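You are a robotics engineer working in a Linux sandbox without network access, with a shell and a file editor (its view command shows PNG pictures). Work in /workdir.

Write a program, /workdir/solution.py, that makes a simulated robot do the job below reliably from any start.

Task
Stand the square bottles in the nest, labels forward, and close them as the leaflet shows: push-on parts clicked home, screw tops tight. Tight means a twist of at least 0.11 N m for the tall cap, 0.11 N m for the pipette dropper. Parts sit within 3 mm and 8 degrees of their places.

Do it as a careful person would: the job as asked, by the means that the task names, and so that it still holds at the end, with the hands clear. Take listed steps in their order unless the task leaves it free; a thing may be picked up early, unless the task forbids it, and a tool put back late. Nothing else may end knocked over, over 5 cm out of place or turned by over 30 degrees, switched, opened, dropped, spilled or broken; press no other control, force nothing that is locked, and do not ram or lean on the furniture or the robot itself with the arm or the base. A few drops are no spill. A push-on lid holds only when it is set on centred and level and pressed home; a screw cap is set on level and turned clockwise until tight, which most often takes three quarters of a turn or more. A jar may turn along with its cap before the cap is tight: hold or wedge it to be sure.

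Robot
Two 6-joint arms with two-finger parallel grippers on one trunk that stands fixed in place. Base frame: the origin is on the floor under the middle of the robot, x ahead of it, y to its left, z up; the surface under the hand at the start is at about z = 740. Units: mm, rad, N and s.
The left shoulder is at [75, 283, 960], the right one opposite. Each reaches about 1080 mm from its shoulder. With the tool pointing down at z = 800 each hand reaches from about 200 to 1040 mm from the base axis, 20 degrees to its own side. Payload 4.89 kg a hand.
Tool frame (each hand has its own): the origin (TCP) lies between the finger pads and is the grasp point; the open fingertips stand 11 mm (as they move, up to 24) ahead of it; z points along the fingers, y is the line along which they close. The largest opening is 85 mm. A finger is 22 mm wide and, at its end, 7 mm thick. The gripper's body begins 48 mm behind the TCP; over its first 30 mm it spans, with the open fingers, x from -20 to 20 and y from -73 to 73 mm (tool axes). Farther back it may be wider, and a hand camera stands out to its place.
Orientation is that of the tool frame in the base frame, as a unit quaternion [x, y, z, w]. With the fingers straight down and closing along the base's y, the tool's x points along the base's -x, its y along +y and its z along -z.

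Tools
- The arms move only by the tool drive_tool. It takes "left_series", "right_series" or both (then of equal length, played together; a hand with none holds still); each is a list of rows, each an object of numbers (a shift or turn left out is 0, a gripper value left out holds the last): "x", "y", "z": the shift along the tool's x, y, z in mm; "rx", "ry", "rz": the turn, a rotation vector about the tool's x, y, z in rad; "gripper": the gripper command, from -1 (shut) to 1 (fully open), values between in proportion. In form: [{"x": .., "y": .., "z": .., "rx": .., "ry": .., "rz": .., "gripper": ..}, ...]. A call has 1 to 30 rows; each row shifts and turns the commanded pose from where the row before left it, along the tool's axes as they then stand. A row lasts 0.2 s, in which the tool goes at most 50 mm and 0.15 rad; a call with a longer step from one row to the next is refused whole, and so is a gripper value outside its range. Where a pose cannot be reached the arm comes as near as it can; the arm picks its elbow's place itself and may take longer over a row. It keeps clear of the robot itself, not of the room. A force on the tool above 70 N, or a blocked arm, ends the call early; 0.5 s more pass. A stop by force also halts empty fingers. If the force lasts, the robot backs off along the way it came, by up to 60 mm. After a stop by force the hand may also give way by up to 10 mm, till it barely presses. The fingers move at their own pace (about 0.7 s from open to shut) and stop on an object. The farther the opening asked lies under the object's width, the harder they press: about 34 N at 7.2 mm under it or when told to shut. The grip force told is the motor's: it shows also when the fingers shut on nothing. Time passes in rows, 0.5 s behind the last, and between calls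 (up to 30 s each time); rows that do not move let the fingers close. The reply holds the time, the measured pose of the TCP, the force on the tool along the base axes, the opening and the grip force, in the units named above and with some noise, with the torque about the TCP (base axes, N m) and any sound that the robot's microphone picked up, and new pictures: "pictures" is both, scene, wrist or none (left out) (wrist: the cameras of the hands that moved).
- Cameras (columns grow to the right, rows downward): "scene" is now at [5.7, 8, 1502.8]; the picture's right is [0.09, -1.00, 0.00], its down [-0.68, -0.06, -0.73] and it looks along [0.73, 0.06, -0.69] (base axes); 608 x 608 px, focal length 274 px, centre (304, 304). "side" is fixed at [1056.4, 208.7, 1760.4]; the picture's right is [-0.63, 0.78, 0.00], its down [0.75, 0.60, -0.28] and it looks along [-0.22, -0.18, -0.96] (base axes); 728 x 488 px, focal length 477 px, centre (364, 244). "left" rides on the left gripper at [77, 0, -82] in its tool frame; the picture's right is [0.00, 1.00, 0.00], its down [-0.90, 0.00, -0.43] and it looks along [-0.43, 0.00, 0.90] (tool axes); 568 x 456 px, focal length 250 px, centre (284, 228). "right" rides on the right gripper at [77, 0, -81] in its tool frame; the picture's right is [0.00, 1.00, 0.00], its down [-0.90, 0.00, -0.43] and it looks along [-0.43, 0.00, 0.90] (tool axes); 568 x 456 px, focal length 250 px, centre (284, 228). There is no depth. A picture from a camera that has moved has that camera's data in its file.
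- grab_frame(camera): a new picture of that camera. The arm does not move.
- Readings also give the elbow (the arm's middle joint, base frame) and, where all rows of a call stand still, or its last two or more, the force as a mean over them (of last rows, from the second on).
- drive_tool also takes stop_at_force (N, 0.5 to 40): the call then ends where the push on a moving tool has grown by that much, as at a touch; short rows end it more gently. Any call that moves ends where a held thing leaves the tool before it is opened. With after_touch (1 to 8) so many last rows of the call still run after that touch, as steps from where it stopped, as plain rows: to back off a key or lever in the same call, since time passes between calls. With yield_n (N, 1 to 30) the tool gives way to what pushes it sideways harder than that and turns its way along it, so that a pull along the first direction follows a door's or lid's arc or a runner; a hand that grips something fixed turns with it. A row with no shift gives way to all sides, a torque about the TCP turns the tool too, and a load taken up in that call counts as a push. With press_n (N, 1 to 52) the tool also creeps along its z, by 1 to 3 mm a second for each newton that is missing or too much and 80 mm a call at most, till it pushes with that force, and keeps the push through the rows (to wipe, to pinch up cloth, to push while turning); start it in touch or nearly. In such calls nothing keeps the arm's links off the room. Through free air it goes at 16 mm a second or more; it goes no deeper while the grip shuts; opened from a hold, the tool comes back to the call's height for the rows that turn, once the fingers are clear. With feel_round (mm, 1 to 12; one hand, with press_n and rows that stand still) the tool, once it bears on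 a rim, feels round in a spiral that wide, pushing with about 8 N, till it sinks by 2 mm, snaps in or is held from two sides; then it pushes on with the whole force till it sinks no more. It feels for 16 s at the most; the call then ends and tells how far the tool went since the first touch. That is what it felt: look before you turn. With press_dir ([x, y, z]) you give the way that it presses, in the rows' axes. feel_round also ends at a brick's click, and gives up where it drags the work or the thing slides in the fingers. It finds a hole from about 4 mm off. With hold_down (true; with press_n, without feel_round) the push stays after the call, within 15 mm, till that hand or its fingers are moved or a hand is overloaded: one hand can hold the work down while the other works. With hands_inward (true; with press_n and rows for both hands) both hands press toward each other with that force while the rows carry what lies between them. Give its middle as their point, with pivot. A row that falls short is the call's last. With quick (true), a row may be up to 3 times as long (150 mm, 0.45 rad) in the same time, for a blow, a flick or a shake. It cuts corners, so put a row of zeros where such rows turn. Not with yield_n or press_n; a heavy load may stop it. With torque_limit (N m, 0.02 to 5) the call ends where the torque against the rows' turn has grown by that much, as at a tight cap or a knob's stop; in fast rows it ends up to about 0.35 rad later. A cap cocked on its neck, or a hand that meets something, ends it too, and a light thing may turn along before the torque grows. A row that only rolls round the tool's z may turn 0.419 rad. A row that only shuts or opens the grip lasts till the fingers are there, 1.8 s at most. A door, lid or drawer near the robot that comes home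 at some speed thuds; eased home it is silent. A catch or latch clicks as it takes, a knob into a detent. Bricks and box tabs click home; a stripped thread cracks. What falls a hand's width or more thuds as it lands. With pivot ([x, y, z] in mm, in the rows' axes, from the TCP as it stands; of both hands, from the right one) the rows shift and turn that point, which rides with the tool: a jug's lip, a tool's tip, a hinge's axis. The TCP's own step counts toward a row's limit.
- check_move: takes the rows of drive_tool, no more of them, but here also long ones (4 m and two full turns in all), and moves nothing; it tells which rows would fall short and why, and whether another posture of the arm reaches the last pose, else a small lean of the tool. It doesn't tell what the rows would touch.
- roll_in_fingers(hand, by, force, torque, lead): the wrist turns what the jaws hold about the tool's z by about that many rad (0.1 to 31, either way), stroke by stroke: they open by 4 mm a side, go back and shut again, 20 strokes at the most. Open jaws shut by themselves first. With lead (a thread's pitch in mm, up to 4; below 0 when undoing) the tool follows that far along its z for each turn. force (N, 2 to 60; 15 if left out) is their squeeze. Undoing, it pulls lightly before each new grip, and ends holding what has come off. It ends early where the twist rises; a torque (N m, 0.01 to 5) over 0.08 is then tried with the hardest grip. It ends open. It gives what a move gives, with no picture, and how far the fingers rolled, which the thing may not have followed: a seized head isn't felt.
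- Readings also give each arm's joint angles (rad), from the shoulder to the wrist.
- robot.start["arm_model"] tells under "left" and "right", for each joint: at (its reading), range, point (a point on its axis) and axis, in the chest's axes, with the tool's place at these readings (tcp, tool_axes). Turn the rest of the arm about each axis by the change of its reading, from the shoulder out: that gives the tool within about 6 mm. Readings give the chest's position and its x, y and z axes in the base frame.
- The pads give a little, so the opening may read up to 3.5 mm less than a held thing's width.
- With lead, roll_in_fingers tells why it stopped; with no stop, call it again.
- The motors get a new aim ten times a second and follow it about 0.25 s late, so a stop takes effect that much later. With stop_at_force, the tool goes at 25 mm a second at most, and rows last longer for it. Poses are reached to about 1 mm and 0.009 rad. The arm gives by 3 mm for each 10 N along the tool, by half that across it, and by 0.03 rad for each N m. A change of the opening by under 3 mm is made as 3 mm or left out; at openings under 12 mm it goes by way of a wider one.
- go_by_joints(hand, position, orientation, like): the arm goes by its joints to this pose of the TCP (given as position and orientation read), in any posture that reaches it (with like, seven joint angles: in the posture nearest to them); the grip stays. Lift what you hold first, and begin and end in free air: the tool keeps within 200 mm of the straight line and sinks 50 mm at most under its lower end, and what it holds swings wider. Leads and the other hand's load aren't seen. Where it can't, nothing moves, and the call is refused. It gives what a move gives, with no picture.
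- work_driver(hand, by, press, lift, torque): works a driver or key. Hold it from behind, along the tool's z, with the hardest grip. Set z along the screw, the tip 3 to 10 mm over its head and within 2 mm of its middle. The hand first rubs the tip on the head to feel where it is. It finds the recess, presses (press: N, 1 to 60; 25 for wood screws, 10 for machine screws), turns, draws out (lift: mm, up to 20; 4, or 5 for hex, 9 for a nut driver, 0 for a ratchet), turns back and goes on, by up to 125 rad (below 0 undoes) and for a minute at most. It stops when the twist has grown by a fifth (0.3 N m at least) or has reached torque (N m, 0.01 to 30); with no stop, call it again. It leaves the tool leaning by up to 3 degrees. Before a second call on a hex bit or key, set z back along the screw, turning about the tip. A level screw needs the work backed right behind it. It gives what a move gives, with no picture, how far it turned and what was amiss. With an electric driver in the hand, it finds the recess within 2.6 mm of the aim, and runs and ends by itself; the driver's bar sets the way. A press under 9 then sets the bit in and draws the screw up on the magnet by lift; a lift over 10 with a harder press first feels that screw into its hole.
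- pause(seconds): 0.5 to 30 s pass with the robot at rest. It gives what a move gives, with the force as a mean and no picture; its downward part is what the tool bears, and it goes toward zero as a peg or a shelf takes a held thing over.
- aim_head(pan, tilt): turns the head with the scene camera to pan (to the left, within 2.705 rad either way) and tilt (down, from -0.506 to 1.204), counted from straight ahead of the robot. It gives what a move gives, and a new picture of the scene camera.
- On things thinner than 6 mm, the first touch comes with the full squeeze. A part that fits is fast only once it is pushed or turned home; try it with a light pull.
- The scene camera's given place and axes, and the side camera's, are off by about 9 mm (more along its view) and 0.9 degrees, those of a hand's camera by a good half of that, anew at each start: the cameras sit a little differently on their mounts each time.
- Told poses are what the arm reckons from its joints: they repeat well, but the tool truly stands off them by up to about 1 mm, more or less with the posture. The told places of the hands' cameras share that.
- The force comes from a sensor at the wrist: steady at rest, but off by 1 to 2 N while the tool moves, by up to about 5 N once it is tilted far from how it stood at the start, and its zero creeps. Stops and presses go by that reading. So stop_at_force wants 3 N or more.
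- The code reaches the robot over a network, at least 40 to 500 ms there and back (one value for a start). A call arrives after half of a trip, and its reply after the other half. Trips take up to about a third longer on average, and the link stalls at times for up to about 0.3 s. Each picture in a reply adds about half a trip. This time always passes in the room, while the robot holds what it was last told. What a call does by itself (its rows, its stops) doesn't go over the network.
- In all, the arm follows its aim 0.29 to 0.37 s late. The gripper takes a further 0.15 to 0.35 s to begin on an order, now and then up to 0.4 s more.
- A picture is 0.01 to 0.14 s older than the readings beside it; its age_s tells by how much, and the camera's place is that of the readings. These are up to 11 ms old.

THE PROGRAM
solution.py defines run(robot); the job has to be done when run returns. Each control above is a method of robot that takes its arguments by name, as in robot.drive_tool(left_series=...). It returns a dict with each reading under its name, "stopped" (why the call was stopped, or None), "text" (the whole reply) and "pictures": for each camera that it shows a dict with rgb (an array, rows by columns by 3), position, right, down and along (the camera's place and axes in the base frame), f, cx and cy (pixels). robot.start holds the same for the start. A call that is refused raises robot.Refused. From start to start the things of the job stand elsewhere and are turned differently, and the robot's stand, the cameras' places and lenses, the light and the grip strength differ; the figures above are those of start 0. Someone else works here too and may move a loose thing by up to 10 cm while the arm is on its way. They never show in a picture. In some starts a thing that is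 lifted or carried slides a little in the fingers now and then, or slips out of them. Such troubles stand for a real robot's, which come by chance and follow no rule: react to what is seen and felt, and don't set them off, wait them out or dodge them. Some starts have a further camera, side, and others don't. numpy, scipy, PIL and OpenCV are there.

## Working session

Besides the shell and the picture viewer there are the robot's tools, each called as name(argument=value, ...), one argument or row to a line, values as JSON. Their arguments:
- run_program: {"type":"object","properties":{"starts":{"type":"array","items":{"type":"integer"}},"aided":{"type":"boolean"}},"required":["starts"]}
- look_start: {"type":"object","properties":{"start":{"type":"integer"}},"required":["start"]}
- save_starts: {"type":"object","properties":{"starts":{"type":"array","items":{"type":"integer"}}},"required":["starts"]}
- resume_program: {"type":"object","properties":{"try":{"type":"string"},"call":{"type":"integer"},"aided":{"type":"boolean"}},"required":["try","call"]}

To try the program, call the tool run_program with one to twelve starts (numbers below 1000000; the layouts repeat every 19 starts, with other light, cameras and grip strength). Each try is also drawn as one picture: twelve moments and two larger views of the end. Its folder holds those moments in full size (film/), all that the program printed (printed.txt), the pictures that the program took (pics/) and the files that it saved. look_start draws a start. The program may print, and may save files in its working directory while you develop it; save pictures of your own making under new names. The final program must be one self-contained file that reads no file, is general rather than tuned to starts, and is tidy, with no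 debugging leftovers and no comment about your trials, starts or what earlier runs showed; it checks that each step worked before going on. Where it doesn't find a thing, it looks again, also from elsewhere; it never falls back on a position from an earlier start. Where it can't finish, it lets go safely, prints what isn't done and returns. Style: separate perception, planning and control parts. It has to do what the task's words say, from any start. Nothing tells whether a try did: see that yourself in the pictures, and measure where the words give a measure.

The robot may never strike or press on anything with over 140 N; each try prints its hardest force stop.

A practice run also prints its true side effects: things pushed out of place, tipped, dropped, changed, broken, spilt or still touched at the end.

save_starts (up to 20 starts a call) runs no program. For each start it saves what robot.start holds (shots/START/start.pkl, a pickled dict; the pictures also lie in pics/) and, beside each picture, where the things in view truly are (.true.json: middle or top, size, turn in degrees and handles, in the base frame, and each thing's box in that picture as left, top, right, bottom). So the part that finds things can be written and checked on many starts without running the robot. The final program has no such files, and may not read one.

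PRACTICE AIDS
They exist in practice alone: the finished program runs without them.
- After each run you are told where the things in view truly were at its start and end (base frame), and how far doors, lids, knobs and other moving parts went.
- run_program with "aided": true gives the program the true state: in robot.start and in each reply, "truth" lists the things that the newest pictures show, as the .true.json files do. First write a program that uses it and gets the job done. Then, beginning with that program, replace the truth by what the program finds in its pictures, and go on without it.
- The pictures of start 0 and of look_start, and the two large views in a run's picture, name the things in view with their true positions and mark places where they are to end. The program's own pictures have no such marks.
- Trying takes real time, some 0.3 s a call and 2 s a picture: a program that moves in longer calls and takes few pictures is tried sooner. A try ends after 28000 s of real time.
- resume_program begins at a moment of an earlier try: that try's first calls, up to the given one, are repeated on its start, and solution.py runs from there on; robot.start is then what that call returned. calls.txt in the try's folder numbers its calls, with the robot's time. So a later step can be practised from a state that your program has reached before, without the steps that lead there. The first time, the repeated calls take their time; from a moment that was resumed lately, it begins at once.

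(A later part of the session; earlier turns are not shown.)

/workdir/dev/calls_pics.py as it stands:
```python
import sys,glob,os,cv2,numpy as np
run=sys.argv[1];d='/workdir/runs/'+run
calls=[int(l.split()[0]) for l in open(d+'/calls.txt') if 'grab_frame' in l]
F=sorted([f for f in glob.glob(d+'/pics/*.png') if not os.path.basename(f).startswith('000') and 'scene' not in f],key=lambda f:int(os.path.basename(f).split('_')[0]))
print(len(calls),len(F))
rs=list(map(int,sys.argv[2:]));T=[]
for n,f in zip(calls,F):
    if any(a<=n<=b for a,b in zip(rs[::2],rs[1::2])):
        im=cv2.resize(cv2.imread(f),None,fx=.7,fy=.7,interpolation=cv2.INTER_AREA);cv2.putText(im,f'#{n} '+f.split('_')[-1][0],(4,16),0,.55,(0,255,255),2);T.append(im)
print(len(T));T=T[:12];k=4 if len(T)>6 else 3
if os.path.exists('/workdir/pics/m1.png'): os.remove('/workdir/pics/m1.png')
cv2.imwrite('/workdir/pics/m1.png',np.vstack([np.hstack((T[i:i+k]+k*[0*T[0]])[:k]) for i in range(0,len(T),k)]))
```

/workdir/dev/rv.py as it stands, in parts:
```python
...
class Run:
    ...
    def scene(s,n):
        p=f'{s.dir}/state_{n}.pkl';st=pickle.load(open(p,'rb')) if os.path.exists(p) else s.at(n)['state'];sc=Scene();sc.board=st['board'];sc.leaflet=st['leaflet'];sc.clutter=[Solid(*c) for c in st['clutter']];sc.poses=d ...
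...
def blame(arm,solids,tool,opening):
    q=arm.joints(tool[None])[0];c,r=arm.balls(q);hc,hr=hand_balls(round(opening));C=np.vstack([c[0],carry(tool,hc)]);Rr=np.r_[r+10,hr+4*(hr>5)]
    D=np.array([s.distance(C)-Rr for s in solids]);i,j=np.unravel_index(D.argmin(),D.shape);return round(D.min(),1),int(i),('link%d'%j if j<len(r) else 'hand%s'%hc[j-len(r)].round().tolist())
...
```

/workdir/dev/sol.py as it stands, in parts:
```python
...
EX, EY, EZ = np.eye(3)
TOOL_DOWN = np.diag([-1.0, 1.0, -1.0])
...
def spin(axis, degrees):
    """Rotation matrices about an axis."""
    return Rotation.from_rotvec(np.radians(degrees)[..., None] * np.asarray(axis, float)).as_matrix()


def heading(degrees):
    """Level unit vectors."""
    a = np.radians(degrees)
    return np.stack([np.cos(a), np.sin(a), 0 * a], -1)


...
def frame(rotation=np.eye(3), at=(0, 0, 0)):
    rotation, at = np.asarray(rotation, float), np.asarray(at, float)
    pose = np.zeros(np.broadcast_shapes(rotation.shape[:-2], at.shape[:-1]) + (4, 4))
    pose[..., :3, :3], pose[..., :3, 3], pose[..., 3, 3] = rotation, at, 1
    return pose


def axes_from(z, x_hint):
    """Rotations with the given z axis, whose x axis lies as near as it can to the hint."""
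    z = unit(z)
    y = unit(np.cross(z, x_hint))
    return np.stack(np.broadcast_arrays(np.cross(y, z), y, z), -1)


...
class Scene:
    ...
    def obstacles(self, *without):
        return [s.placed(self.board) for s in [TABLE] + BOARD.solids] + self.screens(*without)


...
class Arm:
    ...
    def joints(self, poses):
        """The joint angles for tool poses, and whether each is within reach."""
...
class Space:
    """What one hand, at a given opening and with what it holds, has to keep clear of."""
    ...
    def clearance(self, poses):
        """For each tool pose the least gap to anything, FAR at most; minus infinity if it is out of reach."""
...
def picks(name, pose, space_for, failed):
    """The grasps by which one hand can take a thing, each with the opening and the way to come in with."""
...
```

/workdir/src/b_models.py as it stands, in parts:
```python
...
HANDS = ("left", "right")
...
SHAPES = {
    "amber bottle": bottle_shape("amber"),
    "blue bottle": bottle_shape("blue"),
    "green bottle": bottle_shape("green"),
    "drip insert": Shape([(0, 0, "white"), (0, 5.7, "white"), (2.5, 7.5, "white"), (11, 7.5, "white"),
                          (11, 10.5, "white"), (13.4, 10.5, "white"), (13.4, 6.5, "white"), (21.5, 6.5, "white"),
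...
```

View /workdir/pics/m1.png

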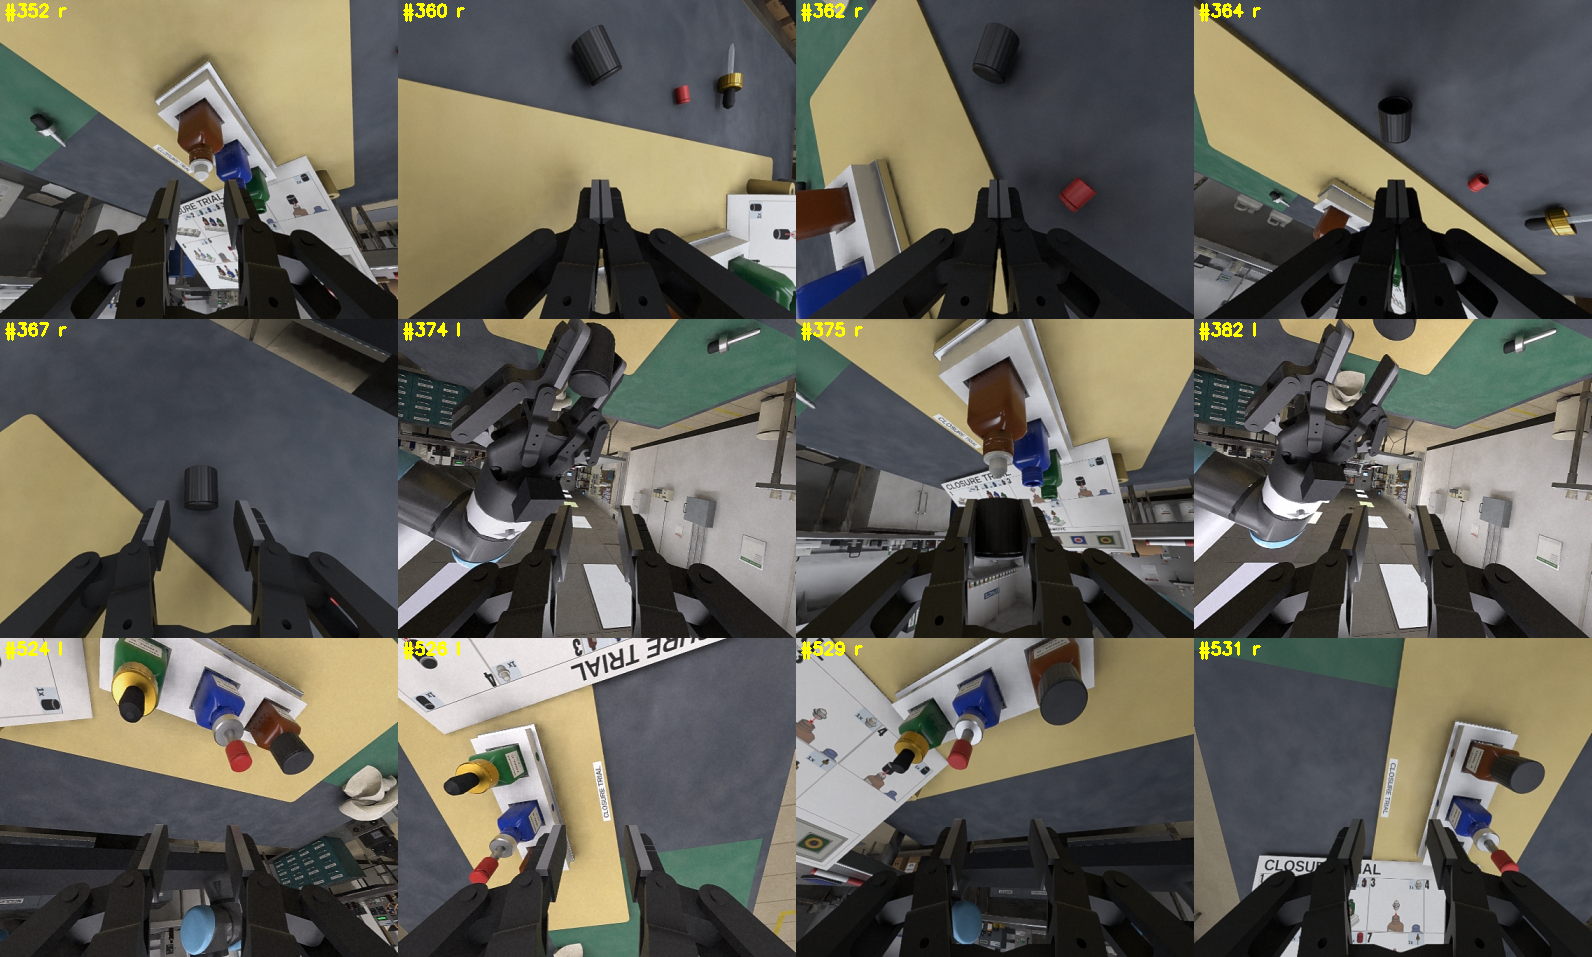

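run_program(
  starts=[2013,2014,2015,2016,2017,2018,2019,2020,2021,2022,2023,2024],
  aided=false,
)

```text
start 2013: the program ran to its end; ended at 1042 s after 338 calls; force stops 0; side effects: none; picture: runs/036_start2013/film.png
truly, at the start (base frame, mm): amber square bottle middle [796.0, -198.0, 791.0], turned -140.0 degrees; blue square bottle middle [785.0, -91.0, 791.0], turned -15.0 degrees; green square bottle middle [577.0, -189.0, 791.0], turned -112.0 degrees; drip insert middle [769.0, -3.0, 758.0], turned 36.0 degrees; tall cap middle [545.0, 372.0, 764.0], turned 140.0 degrees; pour spout middle [837.0, 184.0, 752.0], turned -50.0 degrees; dust cap middle [743.0, 288.0, 755.0], turned 9.0 degrees; pipette dropper middle [741.0, 417.0, 754.0], turned -157.0 degrees; closure trial leaflet middle [408.0, -32.0, 873.0], turned 90.0 degrees; stapler middle [690.0, 660.0, 916.0], turned -100.0 degrees; stapler arm middle [690.0, 658.0, 941.0], turned to -0.0 degrees (shut 0.0, open 9.0); marker pen middle [450.0, 660.0, 909.0], turned -170.0 degrees; cheesecloth middle [620.0, -409.0, 768.0], its own corners [[636.0, -391.0, 749.0], [677.0, -301.0, 744.0], [644.0, -474.0, 770.0], [580.0, -558.0, 741.0]], 21% lying open; bottle nest middle [690.0, 90.0, 766.0], turned 90.0 degrees; closure trial board middle [670.0, 90.0, 770.0], turned 90.0 degrees
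truly, at the end (base frame, mm): amber square bottle middle [690.0, 15.0, 805.0], turned 88.0 degrees; blue square bottle middle [691.0, 90.0, 805.0], turned 90.0 degrees; green square bottle middle [690.0, 165.0, 805.0], turned 92.0 degrees; drip insert middle [690.0, 15.0, 851.0], turned -140.0 degrees; tall cap middle [690.0, 15.0, 851.0], turned 17.0 degrees; pour spout middle [691.0, 90.0, 862.0], turned 75.0 degrees; dust cap middle [691.0, 90.0, 887.0], turned 79.0 degrees; pipette dropper middle [690.0, 165.0, 832.0], turned 91.0 degrees; stapler arm middle [690.0, 658.0, 941.0], turned to -0.0 degrees (shut 0.0, open 9.0); marker pen middle [450.0, 660.0, 909.0], turned -170.0 degrees; stapler middle [690.0, 660.0, 916.0], turned -100.0 degrees; cheesecloth middle [620.0, -409.0, 768.0], its own corners [[636.0, -391.0, 749.0], [677.0, -301.0, 744.0], [644.0, -474.0, 770.0], [580.0, -558.0, 741.0]], 21% lying open; PACKED stamp middle [530.0, 880.0, 935.0], turned -90.0 degrees; tape dispenser middle [900.0, 650.0, 936.0], turned -90.0 degrees
truly, parts that move: stapler arm turns from 0 (shut) to 9 (open) degrees: -0 at the start, -0 to -0 on the way, -0 at the end
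All three bottles stand in the nest and are closed.

start 2014: the program ran to its end; ended at 1495 s after 449 calls; force stops 0; side effects: none; picture: runs/036_start2014/film.png
truly, at the start (base frame, mm): amber square bottle middle [811.0, -212.0, 791.0], turned 176.0 degrees; blue square bottle middle [895.0, -218.0, 791.0], turned -27.0 degrees; green square bottle middle [713.0, -23.0, 791.0], turned 64.0 degrees; drip insert middle [922.0, -74.0, 749.0], turned -24.0 degrees; tall cap middle [935.0, 196.0, 754.0], turned 90.0 degrees; pour spout middle [925.0, 31.0, 752.0], turned -76.0 degrees; dust cap middle [682.0, 297.0, 755.0], turned 11.0 degrees; pipette dropper middle [685.0, 173.0, 762.0], turned 56.0 degrees; closure trial leaflet middle [496.0, -95.0, 873.0], turned 94.0 degrees; marker pen middle [550.0, 560.0, 909.0], turned -170.0 degrees; bottle nest middle [790.0, -10.0, 766.0], turned 90.0 degrees; closure trial board middle [770.0, -10.0, 770.0], turned 90.0 degrees
truly, at the end (base frame, mm): amber square bottle middle [790.0, -85.0, 805.0], turned 91.0 degrees; blue square bottle middle [791.0, -10.0, 805.0], turned 91.0 degrees; green square bottle middle [790.0, 65.0, 805.0], turned 90.0 degrees; drip insert middle [790.0, -85.0, 851.0], turned -176.0 degrees; tall cap middle [790.0, -85.0, 851.0], turned 31.0 degrees; pour spout middle [791.0, -10.0, 862.0], turned -102.0 degrees; dust cap middle [791.0, -10.0, 887.0], turned -59.0 degrees; pipette dropper middle [790.0, 65.0, 832.0], turned -45.0 degrees; marker pen middle [550.0, 560.0, 909.0], turned -170.0 degrees; stapler arm middle [790.0, 558.0, 941.0], turned to -0.0 degrees (shut 0.0, open 9.0); stapler middle [790.0, 560.0, 916.0], turned -100.0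 degrees; ink pad middle [510.0, 750.0, 907.0], turned -90.0 degrees; PACKED stamp middle [630.0, 780.0, 935.0], turned -90.0 degrees; cheesecloth middle [720.0, -509.0, 768.0], its own corners [[736.0, -491.0, 749.0], [777.0, -401.0, 744.0], [744.0, -574.0, 770.0], [680.0, -658.0, 741.0]], 21% lying open
truly, parts that move: stapler arm turns from 0 (shut) to 9 (open) degrees: -0 at the start, -0 to -0 on the way, -0 at the end
Trouble with the tall cap: it does not go in.
All three bottles stand in the nest and are closed.

start 2015: the program ran to its end; ended at 2341 s after 749 calls; force stops 0; side effects: none; picture: runs/036_start2015/film.png
truly, at the start (base frame, mm): amber square bottle middle [877.0, -239.0, 764.0], turned 90.0 degrees; blue square bottle middle [833.0, -367.0, 758.0], turned 34.0 degrees; green square bottle middle [571.0, -99.0, 791.0], turned -7.0 degrees; drip insert middle [790.0, -14.0, 758.0], turned -71.0 degrees; tall cap middle [579.0, 336.0, 754.0], turned -178.0 degrees; pour spout middle [766.0, 95.0, 760.0], turned 2.0 degrees; dust cap middle [842.0, 252.0, 747.0], turned 49.0 degrees; pipette dropper middle [734.0, 318.0, 754.0], turned 154.0 degrees; stapler arm middle [690.0, 558.0, 941.0], turned to -0.0 degrees (shut 0.0, open 9.0); stapler middle [690.0, 560.0, 916.0], turned -100.0 degrees; marker pen middle [450.0, 560.0, 909.0], turned -170.0 degrees; closure trial leaflet middle [397.0, -13.0, 873.0], turned 93.0 degrees; bottle nest middle [690.0, -10.0, 766.0], turned 90.0 degrees; tape dispenser middle [900.0, 550.0, 936.0], turned -90.0 degrees; closure trial board middle [670.0, -10.0, 770.0], turned 90.0 degrees
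truly, at the end (base frame, mm): amber square bottle middle [690.0, -85.0, 805.0], turned 92.0 degrees; blue square bottle middle [691.0, -9.0, 805.0], turned 90.0 degrees; green square bottle middle [690.0, 65.0, 805.0], turned 91.0 degrees; drip insert middle [690.0, -85.0, 851.0], turned 54.0 degrees; tall cap middle [690.0, -85.0, 851.0], turned 62.0 degrees; pour spout middle [691.0, -9.0, 862.0], turned 73.0 degrees; dust cap middle [691.0, -9.0, 887.0], turned 105.0 degrees; pipette dropper middle [690.0, 65.0, 832.0], turned 61.0 degrees; stapler arm middle [690.0, 558.0, 941.0], turned to -0.0 degrees (shut 0.0, open 9.0); marker pen middle [450.0, 560.0, 909.0], turned -170.0 degrees; stapler middle [690.0, 560.0, 916.0], turned -100.0 degrees; PACKED stamp middle [530.0, 780.0, 935.0], turned -90.0 degrees; ink pad middle [410.0, 750.0, 907.0], turned -90.0 degrees; cheesecloth middle [620.0, -509.0, 768.0], its own corners [[636.0, -491.0, 749.0], [677.0, -401.0, 744.0], [644.0, -574.0, 770.0], [580.0, -658.0, 741.0]], 21% lying open; tape dispenser middle [900.0, 550.0, 936.0], turned -90.0 degrees
truly, parts that move: stapler arm turns from 0 (shut) to 9 (open) degrees: -0 at the start, -0 to -0 on the way, -0 at the end
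Trouble with the drip insert: it is no longer where it was.
All three bottles stand in the nest and are closed.

start 2016: the program ran to its end; ended at 1110 s after 348 calls; force stops 0; side effects: none; picture: runs/036_start2016/film.png
truly, at the start (base frame, mm): amber square bottle middle [776.0, -263.0, 791.0], turned 122.0 degrees; blue square bottle middle [851.0, -94.0, 791.0], turned 118.0 degrees; green square bottle middle [653.0, 32.0, 791.0], turned -9.0 degrees; drip insert middle [834.0, 144.0, 758.0], turned 167.0 degrees; tall cap middle [748.0, 340.0, 764.0], turned -25.0 degrees; pour spout middle [872.0, 54.0, 752.0], turned 154.0 degrees; dust cap middle [812.0, 280.0, 755.0], turned 155.0 degrees; pipette dropper middle [628.0, 325.0, 763.0], turned -62.0 degrees; stapler middle [740.0, 610.0, 916.0], turned -100.0 degrees; stapler arm middle [740.0, 608.0, 941.0], turned to -0.0 degrees (shut 0.0, open 9.0); marker pen middle [500.0, 610.0, 909.0], turned -170.0 degrees; cheesecloth middle [670.0, -459.0, 768.0], its own corners [[686.0, -441.0, 749.0], [727.0, -351.0, 744.0], [694.0, -524.0, 770.0], [630.0, -608.0, 741.0]], 21% lying open; bottle nest middle [740.0, 40.0, 766.0], turned 90.0 degrees; closure trial board middle [720.0, 40.0, 770.0], turned 90.0 degrees; tape dispenser middle [950.0, 600.0, 936.0], turned -90.0 degrees; closure trial leaflet middle [452.0, 80.0, 873.0], turned 94.0 degrees
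truly, at the end (base frame, mm): amber square bottle middle [740.0, -35.0, 805.0], turned 88.0 degrees; blue square bottle middle [740.0, 40.0, 805.0], turned 91.0 degrees; green square bottle middle [740.0, 115.0, 805.0], turned 91.0 degrees; drip insert middle [740.0, -35.0, 851.0], turned 158.0 degrees; tall cap middle [740.0, -35.0, 851.0], turned 138.0 degrees; pour spout middle [740.0, 40.0, 862.0], turned 58.0 degrees; dust cap middle [740.0, 40.0, 887.0], turned -44.0 degrees; pipette dropper middle [740.0, 115.0, 832.0], turned -44.0 degrees; marker pen middle [500.0, 610.0, 909.0], turned -170.0 degrees; stapler arm middle [740.0, 608.0, 941.0], turned to -0.0 degrees (shut 0.0, open 9.0); stapler middle [740.0, 610.0, 916.0], turned -100.0 degrees; ink pad middle [460.0, 800.0, 907.0], turned -90.0 degrees; PACKED stamp middle [580.0, 830.0, 935.0], turned -90.0 degrees; cheesecloth middle [670.0, -459.0, 768.0], its own corners [[686.0, -441.0, 749.0], [727.0, -351.0, 744.0], [694.0, -524.0, 770.0], [630.0, -608.0, 741.0]], 21% lying open
truly, parts that move: stapler arm turns from 0 (shut) to 9 (open) degrees: -0 at the start, -0 to -0 on the way, -0 at the end
All three bottles stand in the nest and are closed.

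start 2017: the program ran to its end; ended at 1333 s after 379 calls; force stops 0; side effects: none; picture: runs/036_start2017/film.png
truly, at the start (base frame, mm): amber square bottle middle [879.0, -193.0, 791.0], turned 20.0 degrees; blue square bottle middle [814.0, -157.0, 791.0], turned -147.0 degrees; green square bottle middle [676.0, -18.0, 791.0], turned 91.0 degrees; drip insert middle [924.0, -9.0, 749.0], turned -178.0 degrees; tall cap middle [816.0, 264.0, 764.0], turned -130.0 degrees; pour spout middle [940.0, 46.0, 752.0], turned -88.0 degrees; dust cap middle [652.0, 213.0, 755.0], turned 165.0 degrees; pipette dropper middle [628.0, 306.0, 763.0], turned 49.0 degrees; marker pen middle [550.0, 610.0, 909.0], turned -170.0 degrees; closure trial leaflet middle [499.0, -4.0, 873.0], turned 90.0 degrees; stapler middle [790.0, 610.0, 916.0], turned -100.0 degrees; stapler arm middle [790.0, 608.0, 941.0], turned to -0.0 degrees (shut 0.0, open 9.0); cheesecloth middle [720.0, -459.0, 768.0], its own corners [[736.0, -441.0, 749.0], [777.0, -351.0, 744.0], [744.0, -524.0, 770.0], [680.0, -608.0, 741.0]], 21% lying open; bottle nest middle [790.0, 40.0, 766.0], turned 90.0 degrees; closure trial board middle [770.0, 40.0, 770.0], turned 90.0 degrees
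truly, at the end (base frame, mm): amber square bottle middle [790.0, -35.0, 805.0], turned 89.0 degrees; blue square bottle middle [791.0, 40.0, 805.0], turned 90.0 degrees; green square bottle middle [790.0, 115.0, 805.0], turned 90.0 degrees; drip insert middle [790.0, -35.0, 851.0], turned -108.0 degrees; tall cap middle [790.0, -35.0, 851.0], turned 123.0 degrees; pour spout middle [791.0, 40.0, 862.0], turned 86.0 degrees; dust cap middle [791.0, 40.0, 887.0], turned 97.0 degrees; pipette dropper middle [790.0, 115.0, 832.0], turned 150.0 degrees; marker pen middle [550.0, 610.0, 909.0], turned -170.0 degrees; stapler arm middle [790.0, 608.0, 941.0], turned to -0.0 degrees (shut 0.0, open 9.0); stapler middle [790.0, 610.0, 916.0], turned -100.0 degrees; ink pad middle [510.0, 800.0, 907.0], turned -90.0 degrees; PACKED stamp middle [630.0, 830.0, 935.0], turned -90.0 degrees; cheesecloth middle [720.0, -459.0, 768.0], its own corners [[736.0, -441.0, 749.0], [777.0, -351.0, 744.0], [744.0, -524.0, 770.0], [680.0, -608.0, 741.0]], 21% lying open
truly, parts that move: stapler arm turns from 0 (shut) to 9 (open) degrees: -0 at the start, -0 to -0 on the way, -0 at the end
All three bottles stand in the nest and are closed.

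start 2018: the program ran to its end; ended at 1403 s after 418 calls; force stops 0; side effects: none; picture: runs/036_start2018/film.png
truly, at the start (base frame, mm): amber square bottle middle [849.0, -263.0, 791.0], turned -112.0 degrees; blue square bottle middle [762.0, -230.0, 791.0], turned -156.0 degrees; green square bottle middle [644.0, -239.0, 791.0], turned 95.0 degrees; drip insert middle [892.0, 110.0, 750.0], turned -141.0 degrees; tall cap middle [853.0, 279.0, 764.0], turned 86.0 degrees; pour spout middle [784.0, 139.0, 761.0], turned -100.0 degrees; dust cap middle [697.0, 219.0, 755.0], turned -24.0 degrees; pipette dropper middle [580.0, 266.0, 762.0], turned -20.0 degrees; closure trial leaflet middle [443.0, -36.0, 873.0], turned 89.0 degrees; marker pen middle [500.0, 560.0, 909.0], turned -170.0 degrees; closure trial board middle [720.0, -10.0, 770.0], turned 90.0 degrees; stapler middle [740.0, 560.0, 916.0], turned -100.0 degrees; bottle nest middle [740.0, -10.0, 766.0], turned 90.0 degrees; stapler arm middle [740.0, 558.0, 941.0], turned to -0.0 degrees (shut 0.0, open 9.0); cheesecloth middle [670.0, -509.0, 768.0], its own corners [[686.0, -491.0, 749.0], [727.0, -401.0, 744.0], [694.0, -574.0, 770.0], [630.0, -658.0, 741.0]], 21% lying open
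truly, at the end (base frame, mm): amber square bottle middle [740.0, -85.0, 805.0], turned 88.0 degrees; blue square bottle middle [741.0, -11.0, 805.0], turned 90.0 degrees; green square bottle middle [740.0, 65.0, 805.0], turned 91.0 degrees; drip insert middle [740.0, -85.0, 851.0], turned 135.0 degrees; tall cap middle [740.0, -85.0, 851.0], turned -36.0 degrees; pour spout middle [741.0, -11.0, 862.0], turned -124.0 degrees; dust cap middle [741.0, -11.0, 887.0], turned -59.0 degrees; pipette dropper middle [740.0, 65.0, 832.0], turned 78.0 degrees; marker pen middle [500.0, 560.0, 909.0], turned -170.0 degrees; stapler arm middle [740.0, 558.0, 941.0], turned to -0.0 degrees (shut 0.0, open 9.0); stapler middle [740.0, 560.0, 916.0], turned -100.0 degrees; PACKED stamp middle [580.0, 780.0, 935.0], turned -90.0 degrees; ink pad middle [460.0, 750.0, 907.0], turned -90.0 degrees; cheesecloth middle [670.0, -509.0, 768.0], its own corners [[686.0, -491.0, 749.0], [727.0, -401.0, 744.0], [694.0, -574.0, 770.0], [630.0, -658.0, 741.0]], 21% lying open; tape dispenser middle [950.0, 550.0, 936.0], turned -90.0 degrees
truly, parts that move: stapler arm turns from 0 (shut) to 9 (open) degrees: -0 at the start, -0 to -0 on the way, -0 at the end
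Trouble with the pipette dropper: stopped in row 6 (right hand): the held thing left the tool; the commanded pose is now the measured one.
All three bottles stand in the nest and are closed.

start 2019: the program ran to its end; ended at 1233 s after 412 calls; force stops 0; side effects: none; picture: runs/036_start2019/film.png
truly, at the start (base frame, mm): amber square bottle middle [803.0, -333.0, 758.0], turned -75.0 degrees; blue square bottle middle [660.0, -349.0, 760.0], turned 111.0 degrees; green square bottle middle [556.0, 91.0, 791.0], turned -34.0 degrees; drip insert middle [833.0, 46.0, 750.0], turned -9.0 degrees; tall cap middle [713.0, 359.0, 764.0], turned 44.0 degrees; pour spout middle [800.0, 144.0, 760.0], turned 154.0 degrees; dust cap middle [510.0, 208.0, 747.0], turned -180.0 degrees; pipette dropper middle [584.0, 330.0, 763.0], turned 33.0 degrees; cheesecloth middle [620.0, -459.0, 767.0], its own corners [[636.0, -440.0, 750.0], [681.0, -355.0, 741.0], [644.0, -524.0, 770.0], [580.0, -607.0, 741.0]], 21% lying open; stapler arm middle [690.0, 609.0, 941.0], turned to -0.0 degrees (shut 0.0, open 9.0); stapler middle [690.0, 610.0, 916.0], turned -100.0 degrees; marker pen middle [450.0, 610.0, 909.0], turned -170.0 degrees; bottle nest middle [690.0, 40.0, 766.0], turned 90.0 degrees; tape dispenser middle [900.0, 600.0, 936.0], turned -90.0 degrees; closure trial board middle [670.0, 40.0, 770.0], turned 90.0 degrees
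truly, at the end (base frame, mm): amber square bottle middle [690.0, -35.0, 805.0], turned 89.0 degrees; blue square bottle middle [690.0, 41.0, 805.0], turned 90.0 degrees; green square bottle middle [690.0, 115.0, 805.0], turned 90.0 degrees; drip insert middle [690.0, -35.0, 851.0], turned -50.0 degrees; tall cap middle [690.0, -35.0, 851.0], turned 24.0 degrees; pour spout middle [690.0, 41.0, 862.0], turned 49.0 degrees; dust cap middle [690.0, 41.0, 887.0], turned 64.0 degrees; pipette dropper middle [690.0, 115.0, 832.0], turned -28.0 degrees; stapler arm middle [690.0, 609.0, 941.0], turned to -0.0 degrees (shut 0.0, open 9.0); stapler middle [690.0, 610.0, 916.0], turned -100.0 degrees; marker pen middle [450.0, 610.0, 909.0], turned -170.0 degrees; cheesecloth middle [620.0, -459.0, 767.0], its own corners [[636.0, -440.0, 749.0], [684.0, -356.0, 741.0], [643.0, -524.0, 769.0], [580.0, -607.0, 741.0]], 21% lying open; PACKED stamp middle [530.0, 830.0, 935.0], turned -90.0 degrees; tape dispenser middle [900.0, 600.0, 936.0], turned -90.0 degrees
truly, parts that move: stapler arm turns from 0 (shut) to 9 (open) degrees: -0 at the start, -0 to -0 on the way, -0 at the end
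All three bottles stand in the nest and are closed.

start 2020: the program ran to its end; ended at 1493 s after 497 calls; force stops 0; side effects: none; picture: runs/036_start2020/film.png
truly, at the start (base frame, mm): amber square bottle middle [844.0, -358.0, 791.0], turned -61.0 degrees; blue square bottle middle [838.0, -271.0, 791.0], turned 28.0 degrees; green square bottle middle [618.0, -117.0, 791.0], turned 26.0 degrees; drip insert middle [889.0, -102.0, 750.0], turned 43.0 degrees; tall cap middle [833.0, 203.0, 764.0], turned 46.0 degrees; pour spout middle [823.0, -110.0, 760.0], turned 120.0 degrees; dust cap middle [846.0, 247.0, 755.0], turned 79.0 degrees; pipette dropper middle [658.0, 246.0, 763.0], turned -109.0 degrees; marker pen middle [500.0, 510.0, 909.0], turned -170.0 degrees; closure trial leaflet middle [446.0, -25.0, 873.0], turned 91.0 degrees; stapler arm middle [740.0, 508.0, 941.0], turned to -0.0 degrees (shut 0.0, open 9.0); stapler middle [740.0, 510.0, 916.0], turned -100.0 degrees; cheesecloth middle [670.0, -559.0, 768.0], its own corners [[686.0, -541.0, 749.0], [727.0, -451.0, 744.0], [694.0, -624.0, 770.0], [630.0, -708.0, 741.0]], 21% lying open; bottle nest middle [740.0, -60.0, 766.0], turned 90.0 degrees; closure trial board middle [720.0, -60.0, 770.0], turned 90.0 degrees
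truly, at the end (base frame, mm): amber square bottle middle [740.0, -135.0, 805.0], turned 88.0 degrees; blue square bottle middle [741.0, -60.0, 805.0], turned 90.0 degrees; green square bottle middle [740.0, 15.0, 805.0], turned 91.0 degrees; drip insert middle [740.0, -135.0, 851.0], turned -75.0 degrees; tall cap middle [740.0, -135.0, 851.0], turned -123.0 degrees; pour spout middle [741.0, -59.0, 862.0], turned -147.0 degrees; dust cap middle [741.0, -59.0, 887.0], turned 92.0 degrees; pipette dropper middle [740.0, 15.0, 832.0], turned -44.0 degrees; marker pen middle [500.0, 510.0, 909.0], turned -170.0 degrees; stapler arm middle [740.0, 508.0, 941.0], turned to -0.0 degrees (shut 0.0, open 9.0); stapler middle [740.0, 510.0, 916.0], turned -100.0 degrees; PACKED stamp middle [580.0, 730.0, 935.0], turned -90.0 degrees; ink pad middle [460.0, 700.0, 907.0], turned -90.0 degrees; cheesecloth middle [670.0, -559.0, 768.0], its own corners [[686.0, -541.0, 749.0], [727.0, -451.0, 744.0], [694.0, -624.0, 770.0], [630.0, -708.0, 741.0]], 21% lying open; tape dispenser middle [950.0, 500.0, 936.0], turned -90.0 degrees
truly, parts that move: stapler arm turns from 0 (shut) to 9 (open) degrees: -0 at the start, -0 to -0 on the way, -0 at the end
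Trouble with the blue bottle: stopped in row 10 (right hand): the held thing left the tool; the commanded pose is now the measured one.
Trouble with the tall cap: it is no longer where it was.
Trouble with the dust cap: stopped in row 17 (left hand): the held thing left the tool; the commanded pose is now the measured one.
All three bottles stand in the nest and are closed.

start 2021: the program ran to its end; ended at 1488 s after 436 calls; force stops 0; side effects: none; picture: runs/036_start2021/film.png
truly, at the start (base frame, mm): amber square bottle middle [718.0, -176.0, 791.0], turned 5.0 degrees; blue square bottle middle [797.0, -194.0, 791.0], turned -97.0 degrees; green square bottle middle [595.0, -219.0, 791.0], turned -8.0 degrees; drip insert middle [848.0, 42.0, 751.0], turned 25.0 degrees; tall cap middle [679.0, 271.0, 764.0], turned -69.0 degrees; pour spout middle [829.0, 93.0, 752.0], turned -113.0 degrees; dust cap middle [520.0, 246.0, 748.0], turned -87.0 degrees; closure trial leaflet middle [812.0, 241.0, 835.0], turned 170.0 degrees; stapler middle [690.0, 560.0, 916.0], turned -100.0 degrees; stapler arm middle [690.0, 558.0, 941.0], turned to -0.0 degrees (shut 0.0, open 9.0); marker pen middle [450.0, 560.0, 909.0], turned -170.0 degrees; bottle nest middle [690.0, -10.0, 766.0], turned 90.0 degrees; tape dispenser middle [900.0, 550.0, 936.0], turned -90.0 degrees; closure trial board middle [670.0, -10.0, 770.0], turned 90.0 degrees; cheesecloth middle [620.0, -509.0, 768.0], its own corners [[636.0, -491.0, 749.0], [677.0, -401.0, 744.0], [644.0, -574.0, 770.0], [580.0, -658.0, 741.0]], 21% lying open
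truly, at the end (base frame, mm): amber square bottle middle [690.0, -86.0, 805.0], turned 90.0 degrees; blue square bottle middle [691.0, -11.0, 805.0], turned 90.0 degrees; green square bottle middle [690.0, 65.0, 805.0], turned 90.0 degrees; drip insert middle [690.0, -86.0, 851.0], turned -102.0 degrees; tall cap middle [690.0, -86.0, 851.0], turned 159.0 degrees; pour spout middle [691.0, -11.0, 862.0], turned 134.0 degrees; dust cap middle [691.0, -11.0, 887.0], turned -46.0 degrees; pipette dropper middle [690.0, 65.0, 832.0], turned 45.0 degrees; stapler arm middle [690.0, 558.0, 941.0], turned to -0.0 degrees (shut 0.0, open 9.0); marker pen middle [450.0, 560.0, 909.0], turned -170.0 degrees; stapler middle [690.0, 560.0, 916.0], turned -100.0 degrees; PACKED stamp middle [530.0, 780.0, 935.0], turned -90.0 degrees; ink pad middle [410.0, 750.0, 907.0], turned -90.0 degrees; cheesecloth middle [620.0, -509.0, 768.0], its own corners [[636.0, -491.0, 749.0], [677.0, -401.0, 744.0], [644.0, -574.0, 770.0], [580.0, -658.0, 741.0]], 21% lying open; tape dispenser middle [900.0, 550.0, 936.0], turned -90.0 degrees; closure trial leaflet middle [810.0, 240.0, 835.0], turned 170.0 degrees
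truly, parts that move: stapler arm turns from 0 (shut) to 9 (open) degrees: -0 at the start, -0 to -0 on the way, -0 at the end
All three bottles stand in the nest and are closed.

start 2022: the program ran to its end; ended at 1104 s after 354 calls; force stops 0; side effects: none; picture: runs/036_start2022/film.png
truly, at the start (base frame, mm): amber square bottle middle [902.0, -337.0, 758.0], turned 99.0 degrees; blue square bottle middle [782.0, -257.0, 791.0], turned -54.0 degrees; green square bottle middle [708.0, -162.0, 791.0], turned 171.0 degrees; drip insert middle [952.0, 32.0, 758.0], turned 43.0 degrees; tall cap middle [683.0, 201.0, 764.0], turned 154.0 degrees; pour spout middle [951.0, 111.0, 760.0], turned 126.0 degrees; dust cap middle [765.0, 230.0, 755.0], turned 50.0 degrees; pipette dropper middle [807.0, 351.0, 763.0], turned -2.0 degrees; closure trial leaflet middle [548.0, -10.0, 873.0], turned 91.0 degrees; cheesecloth middle [770.0, -459.0, 768.0], its own corners [[786.0, -441.0, 749.0], [827.0, -351.0, 744.0], [794.0, -524.0, 770.0], [730.0, -608.0, 741.0]], 21% lying open; marker pen middle [600.0, 610.0, 909.0], turned -170.0 degrees
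truly, at the end (base frame, mm): amber square bottle middle [840.0, -35.0, 805.0], turned 91.0 degrees; blue square bottle middle [841.0, 39.0, 805.0], turned 90.0 degrees; green square bottle middle [840.0, 115.0, 805.0], turned 91.0 degrees; drip insert middle [840.0, -35.0, 851.0], turned 99.0 degrees; tall cap middle [840.0, -35.0, 851.0], turned 95.0 degrees; pour spout middle [841.0, 39.0, 862.0], turned 75.0 degrees; dust cap middle [841.0, 39.0, 887.0], turned 89.0 degrees; pipette dropper middle [840.0, 115.0, 832.0], turned -30.0 degrees; marker pen middle [600.0, 610.0, 909.0], turned -170.0 degrees; stapler arm middle [840.0, 608.0, 941.0], turned to -0.0 degrees (shut 0.0, open 9.0); ink pad middle [560.0, 800.0, 907.0], turned -90.0 degrees; stapler middle [840.0, 610.0, 916.0], turned -100.0 degrees; PACKED stamp middle [680.0, 830.0, 935.0], turned -90.0 degrees; cheesecloth middle [770.0, -459.0, 768.0], its own corners [[786.0, -441.0, 749.0], [827.0, -351.0, 744.0], [794.0, -524.0, 770.0], [730.0, -608.0, 741.0]], 21% lying open
truly, parts that move: stapler arm turns from 0 (shut) to 9 (open) degrees: -0 at the start, -0 to -0 on the way, -0 at the end
All three bottles stand in the nest and are closed.

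start 2023: the program ran to its end; ended at 1278 s after 379 calls; force stops 0; side effects: none; picture: runs/036_start2023/film.png
truly, at the start (base frame, mm): amber square bottle middle [859.0, -278.0, 791.0], turned -82.0 degrees; blue square bottle middle [847.0, -431.0, 758.0], turned 113.0 degrees; green square bottle middle [658.0, -187.0, 791.0], turned 82.0 degrees; drip insert middle [820.0, 39.0, 758.0], turned -154.0 degrees; tall cap middle [668.0, 256.0, 764.0], turned 15.0 degrees; pour spout middle [956.0, -55.0, 753.0], turned -8.0 degrees; dust cap middle [622.0, 112.0, 755.0], turned 160.0 degrees; pipette dropper middle [723.0, 260.0, 763.0], turned -23.0 degrees; closure trial leaflet middle [441.0, 2.0, 873.0], turned 90.0 degrees; marker pen middle [500.0, 510.0, 909.0], turned -170.0 degrees; bottle nest middle [740.0, -60.0, 766.0], turned 90.0 degrees; closure trial board middle [720.0, -60.0, 770.0], turned 90.0 degrees; stapler middle [740.0, 510.0, 916.0], turned -100.0 degrees; stapler arm middle [740.0, 509.0, 941.0], turned to -0.0 degrees (shut 0.0, open 9.0)
truly, at the end (base frame, mm): amber square bottle middle [740.0, -135.0, 805.0], turned 90.0 degrees; blue square bottle middle [740.0, -60.0, 805.0], turned 92.0 degrees; green square bottle middle [740.0, 15.0, 805.0], turned 90.0 degrees; drip insert middle [740.0, -135.0, 851.0], turned -170.0 degrees; tall cap middle [740.0, -135.0, 851.0], turned -105.0 degrees; pour spout middle [1048.0, -161.0, 753.0], turned 179.0 degrees; dust cap middle [621.0, 109.0, 755.0], turned -106.0 degrees; pipette dropper middle [740.0, 15.0, 832.0], turned -14.0 degrees; marker pen middle [500.0, 510.0, 909.0], turned -170.0 degrees; stapler arm middle [740.0, 509.0, 941.0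], turned to -0.0 degrees (shut 0.0, open 9.0); stapler middle [740.0, 510.0, 916.0], turned -100.0 degrees; cheesecloth middle [670.0, -559.0, 768.0], its own corners [[686.0, -540.0, 749.0], [727.0, -451.0, 744.0], [694.0, -623.0, 770.0], [630.0, -707.0, 741.0]], 21% lying open; tape dispenser middle [950.0, 500.0, 936.0], turned -90.0 degrees
truly, parts that move: stapler arm turns from 0 (shut) to 9 (open) degrees: -0 at the start, -0 to -0 on the way, -0 at the end
Trouble with the drip insert: it is no longer where it was.
Trouble with the pour spout: stopped in row 10 (right hand): the held thing left the tool; the commanded pose is now the measured one.
Trouble with the pour spout: it is out of the fingers' reach.
Trouble with the pour spout: it is out of the fingers' reach.
Trouble with the pour spout: it is out of the fingers' reach.
Trouble with the pour spout: it is out of the fingers' reach.
Trouble with the pour spout: it is out of the fingers' reach.
Trouble with the pour spout: it is out of the fingers' reach.
Trouble with the pour spout: it is out of the fingers' reach.
Trouble with the pour spout: it is out of the fingers' reach.
Trouble with the pour spout: it is out of the fingers' reach.
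Trouble with the pour spout: it is out of the fingers' reach.
Trouble with the pour spout: it is out of the fingers' reach.
Trouble with the pour spout: it is out of the fingers' reach.
Trouble with the pour spout: it is out of the fingers' reach.
Trouble with the pour spout: it is out of the fingers' reach.
Trouble with the pour spout: it is out of the fingers' reach.
Trouble with the pour spout: it is out of the fingers' reach.
Trouble with the pour spout: it is out of the fingers' reach.
Trouble with the pour spout: it is out of the fingers' reach.
Trouble with the pour spout: it is out of the fingers' reach.
Trouble with the pour spout: it is out of the fingers' reach.
Trouble with the pour spout: it is out of the fingers' reach.
Not done: the pour spout; it is out of the fingers' reach.
Not done: the dust cap; it was not begun.

start 2024: the program ran to its end; ended at 1053 s after 343 calls; force stops 0; side effects: none; picture: runs/036_start2024/film.png
truly, at the start (base frame, mm): amber square bottle middle [794.0, -248.0, 791.0], turned 73.0 degrees; blue square bottle middle [793.0, -162.0, 791.0], turned -104.0 degrees; green square bottle middle [556.0, -99.0, 791.0], turned 84.0 degrees; drip insert middle [844.0, 127.0, 750.0], turned 110.0 degrees; tall cap middle [565.0, 303.0, 764.0], turned 30.0 degrees; pour spout middle [794.0, -66.0, 760.0], turned -79.0 degrees; dust cap middle [632.0, 289.0, 755.0], turned -168.0 degrees; pipette dropper middle [672.0, 368.0, 755.0], turned 87.0 degrees; stapler arm middle [690.0, 609.0, 941.0], turned to -0.0 degrees (shut 0.0, open 9.0); stapler middle [690.0, 610.0, 916.0], turned -100.0 degrees; marker pen middle [450.0, 610.0, 909.0], turned -170.0 degrees; tape dispenser middle [900.0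, 600.0, 936.0], turned -90.0 degrees; cheesecloth middle [620.0, -459.0, 768.0], its own corners [[636.0, -440.0, 749.0], [677.0, -351.0, 744.0], [644.0, -523.0, 770.0], [580.0, -607.0, 741.0]], 21% lying open; bottle nest middle [690.0, 40.0, 766.0], turned 90.0 degrees; closure trial board middle [670.0, 40.0, 770.0], turned 90.0 degrees
truly, at the end (base frame, mm): amber square bottle middle [690.0, -35.0, 805.0], turned 88.0 degrees; blue square bottle middle [691.0, 39.0, 805.0], turned 90.0 degrees; green square bottle middle [690.0, 115.0, 805.0], turned 88.0 degrees; drip insert middle [690.0, -35.0, 851.0], turned -169.0 degrees; tall cap middle [690.0, -35.0, 851.0], turned -92.0 degrees; pour spout middle [691.0, 39.0, 862.0], turned -108.0 degrees; dust cap middle [691.0, 39.0, 887.0], turned 36.0 degrees; pipette dropper middle [690.0, 115.0, 832.0], turned 117.0 degrees; stapler arm middle [690.0, 609.0, 941.0], turned to -0.0 degrees (shut 0.0, open 9.0); marker pen middle [450.0, 610.0, 909.0], turned -170.0 degrees; stapler middle [690.0, 610.0, 916.0], turned -100.0 degrees; cheesecloth middle [620.0, -459.0, 768.0], its own corners [[636.0, -440.0, 749.0], [677.0, -351.0, 744.0], [644.0, -523.0, 770.0], [580.0, -607.0, 741.0]], 21% lying open; PACKED stamp middle [530.0, 830.0, 935.0], turned -90.0 degrees; tape dispenser middle [900.0, 600.0, 936.0], turned -90.0 degrees
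truly, parts that move: stapler arm turns from 0 (shut) to 9 (open) degrees: -0 at the start, -0 to -0 on the way, -0 at the end
Trouble with the pour spout: the fingers met something on the way in.
All three bottles stand in the nest and are closed.
```

```bash
cd /workdir
python3 dev/calls_pics.py 036_start2023 225 250
```

```text
123 123
6
```

View /workdir/pics/m1.png

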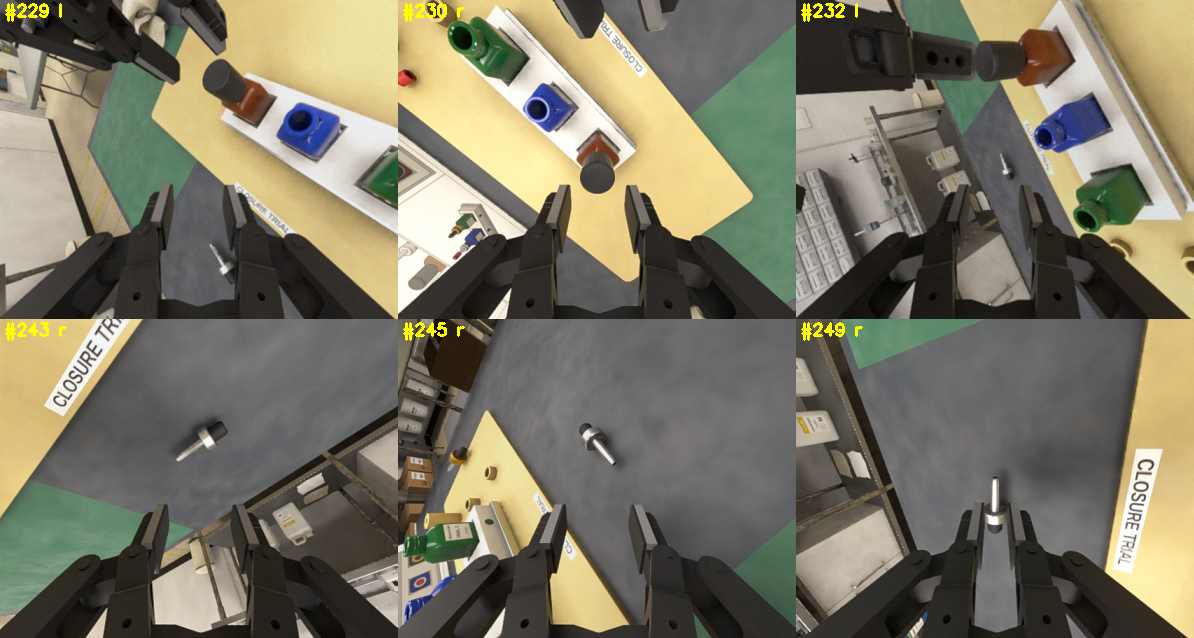

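```bash
cd /workdir && python3 dev/calls_pics.py 036_start2023 250 285; cat > dev/t22.py <<'EOF'
from rv import *
R=Run('033_start1054')
n=[int(l.split()[0][1:]) for l in open(R.dir+'/log.txt') if 'BEGIN pour' in l][0]
sc=R.scene(n);name='pour spout'
def space_for(hand,opening,load=None): return Space(R.arms[hand],sc.obstacles(name),opening,load)
sh=SHAPES[name]
print(R.arms['right'].limits, R.S['arm_model']['right']['range'])
for x in (1000,1025,1048,1075):
  row=[]
  for yaw in range(0,360,30):
    rot=axes_from(heading(yaw),EZ);pose=frame(rot,np.array([x,-161,752.2])-30*rot[:,2])
    by={h:picks(name,pose,partial(space_for,h),[]) for h in HANDS}
    row.append(f"{yaw}:{len(by['right'])}/{len(by['left'])}")
  print(x,*row)
for x in range(1000,1100,10):
    T=frame(spin(EZ,np.arange(0,360,30))@TOOL_DOWN,(x,-161,766));q,ok=R.arms['right'].joints(T);print(x,ok.sum(),q[0].round(2),space_for('right',40).clearance(T).max().round(1),blame(R.arms['right'],sc.obstacles(name),T[3],40))
EOF
cd dev; OMP_NUM_THREADS=1 python3 t22.py
```

```text
123 123
17
[[-2.92  2.92]
 [-1.61  1.9 ]
 [ 0.28  2.61]
 [-1.07  4.05]
 [ 0.27  2.62]
 [-2.97  2.97]] [[-2.96706, 2.96706], [-1.65806, 1.95477], [0.0, 0.0], [0.03491, 2.86234], [-1.15192, 4.76475], [-2.96706, 2.96706], [-3.05433, 3.05433]]
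1000 0:18/0 30:54/0 60:0/0 90:0/0 120:0/0 150:6/0 180:9/0 210:6/0 240:6/0 270:0/0 300:0/0 330:0/0
1025 0:0/0 30:0/0 60:0/0 90:0/0 120:0/0 150:0/0 180:0/0 210:0/0 240:0/0 270:0/0 300:0/0 330:0/0
1048 0:0/0 30:0/0 60:0/0 90:0/0 120:0/0 150:0/0 180:0/0 210:0/0 240:0/0 270:0/0 300:0/0 330:0/0
1075 0:0/0 30:0/0 60:0/0 90:0/0 120:0/0 150:0/0 180:0/0 210:0/0 240:0/0 270:0/0 300:0/0 330:0/0
1000 0 [0.13 1.52 0.   1.52 1.57 0.13] -inf (np.float64(-72.8), 10, 'link39')
1010 0 [0.13 1.52 0.   1.52 1.57 0.13] -inf (np.float64(-72.6), 10, 'link39')
1020 0 [0.13 1.52 0.   1.52 1.57 0.13] -inf (np.float64(-72.5), 10, 'link39')
1030 0 [0.13 1.52 0.   1.52 1.57 0.13] -inf (np.float64(-72.4), 10, 'link40')
1040 0 [0.13 1.52 0.   1.52 1.57 0.13] -inf (np.float64(-72.6), 10, 'link40')
1050 0 [0.12 1.52 0.   1.52 1.57 0.12] -inf (np.float64(-72.7), 10, 'link40')
1060 0 [0.12 1.52 0.   1.52 1.57 0.12] -inf (np.float64(-72.9), 10, 'link40')
1070 0 [0.12 1.52 0.   1.52 1.57 0.12] -inf (np.float64(-73.0), 10, 'link40')
1080 0 [0.12 1.52 0.   1.52 1.57 0.12] -inf (np.float64(-73.1), 10, 'link40')
1090 0 [0.12 1.52 0.   1.52 1.57 0.12] -inf (np.float64(-73.3), 10, 'link40')
```

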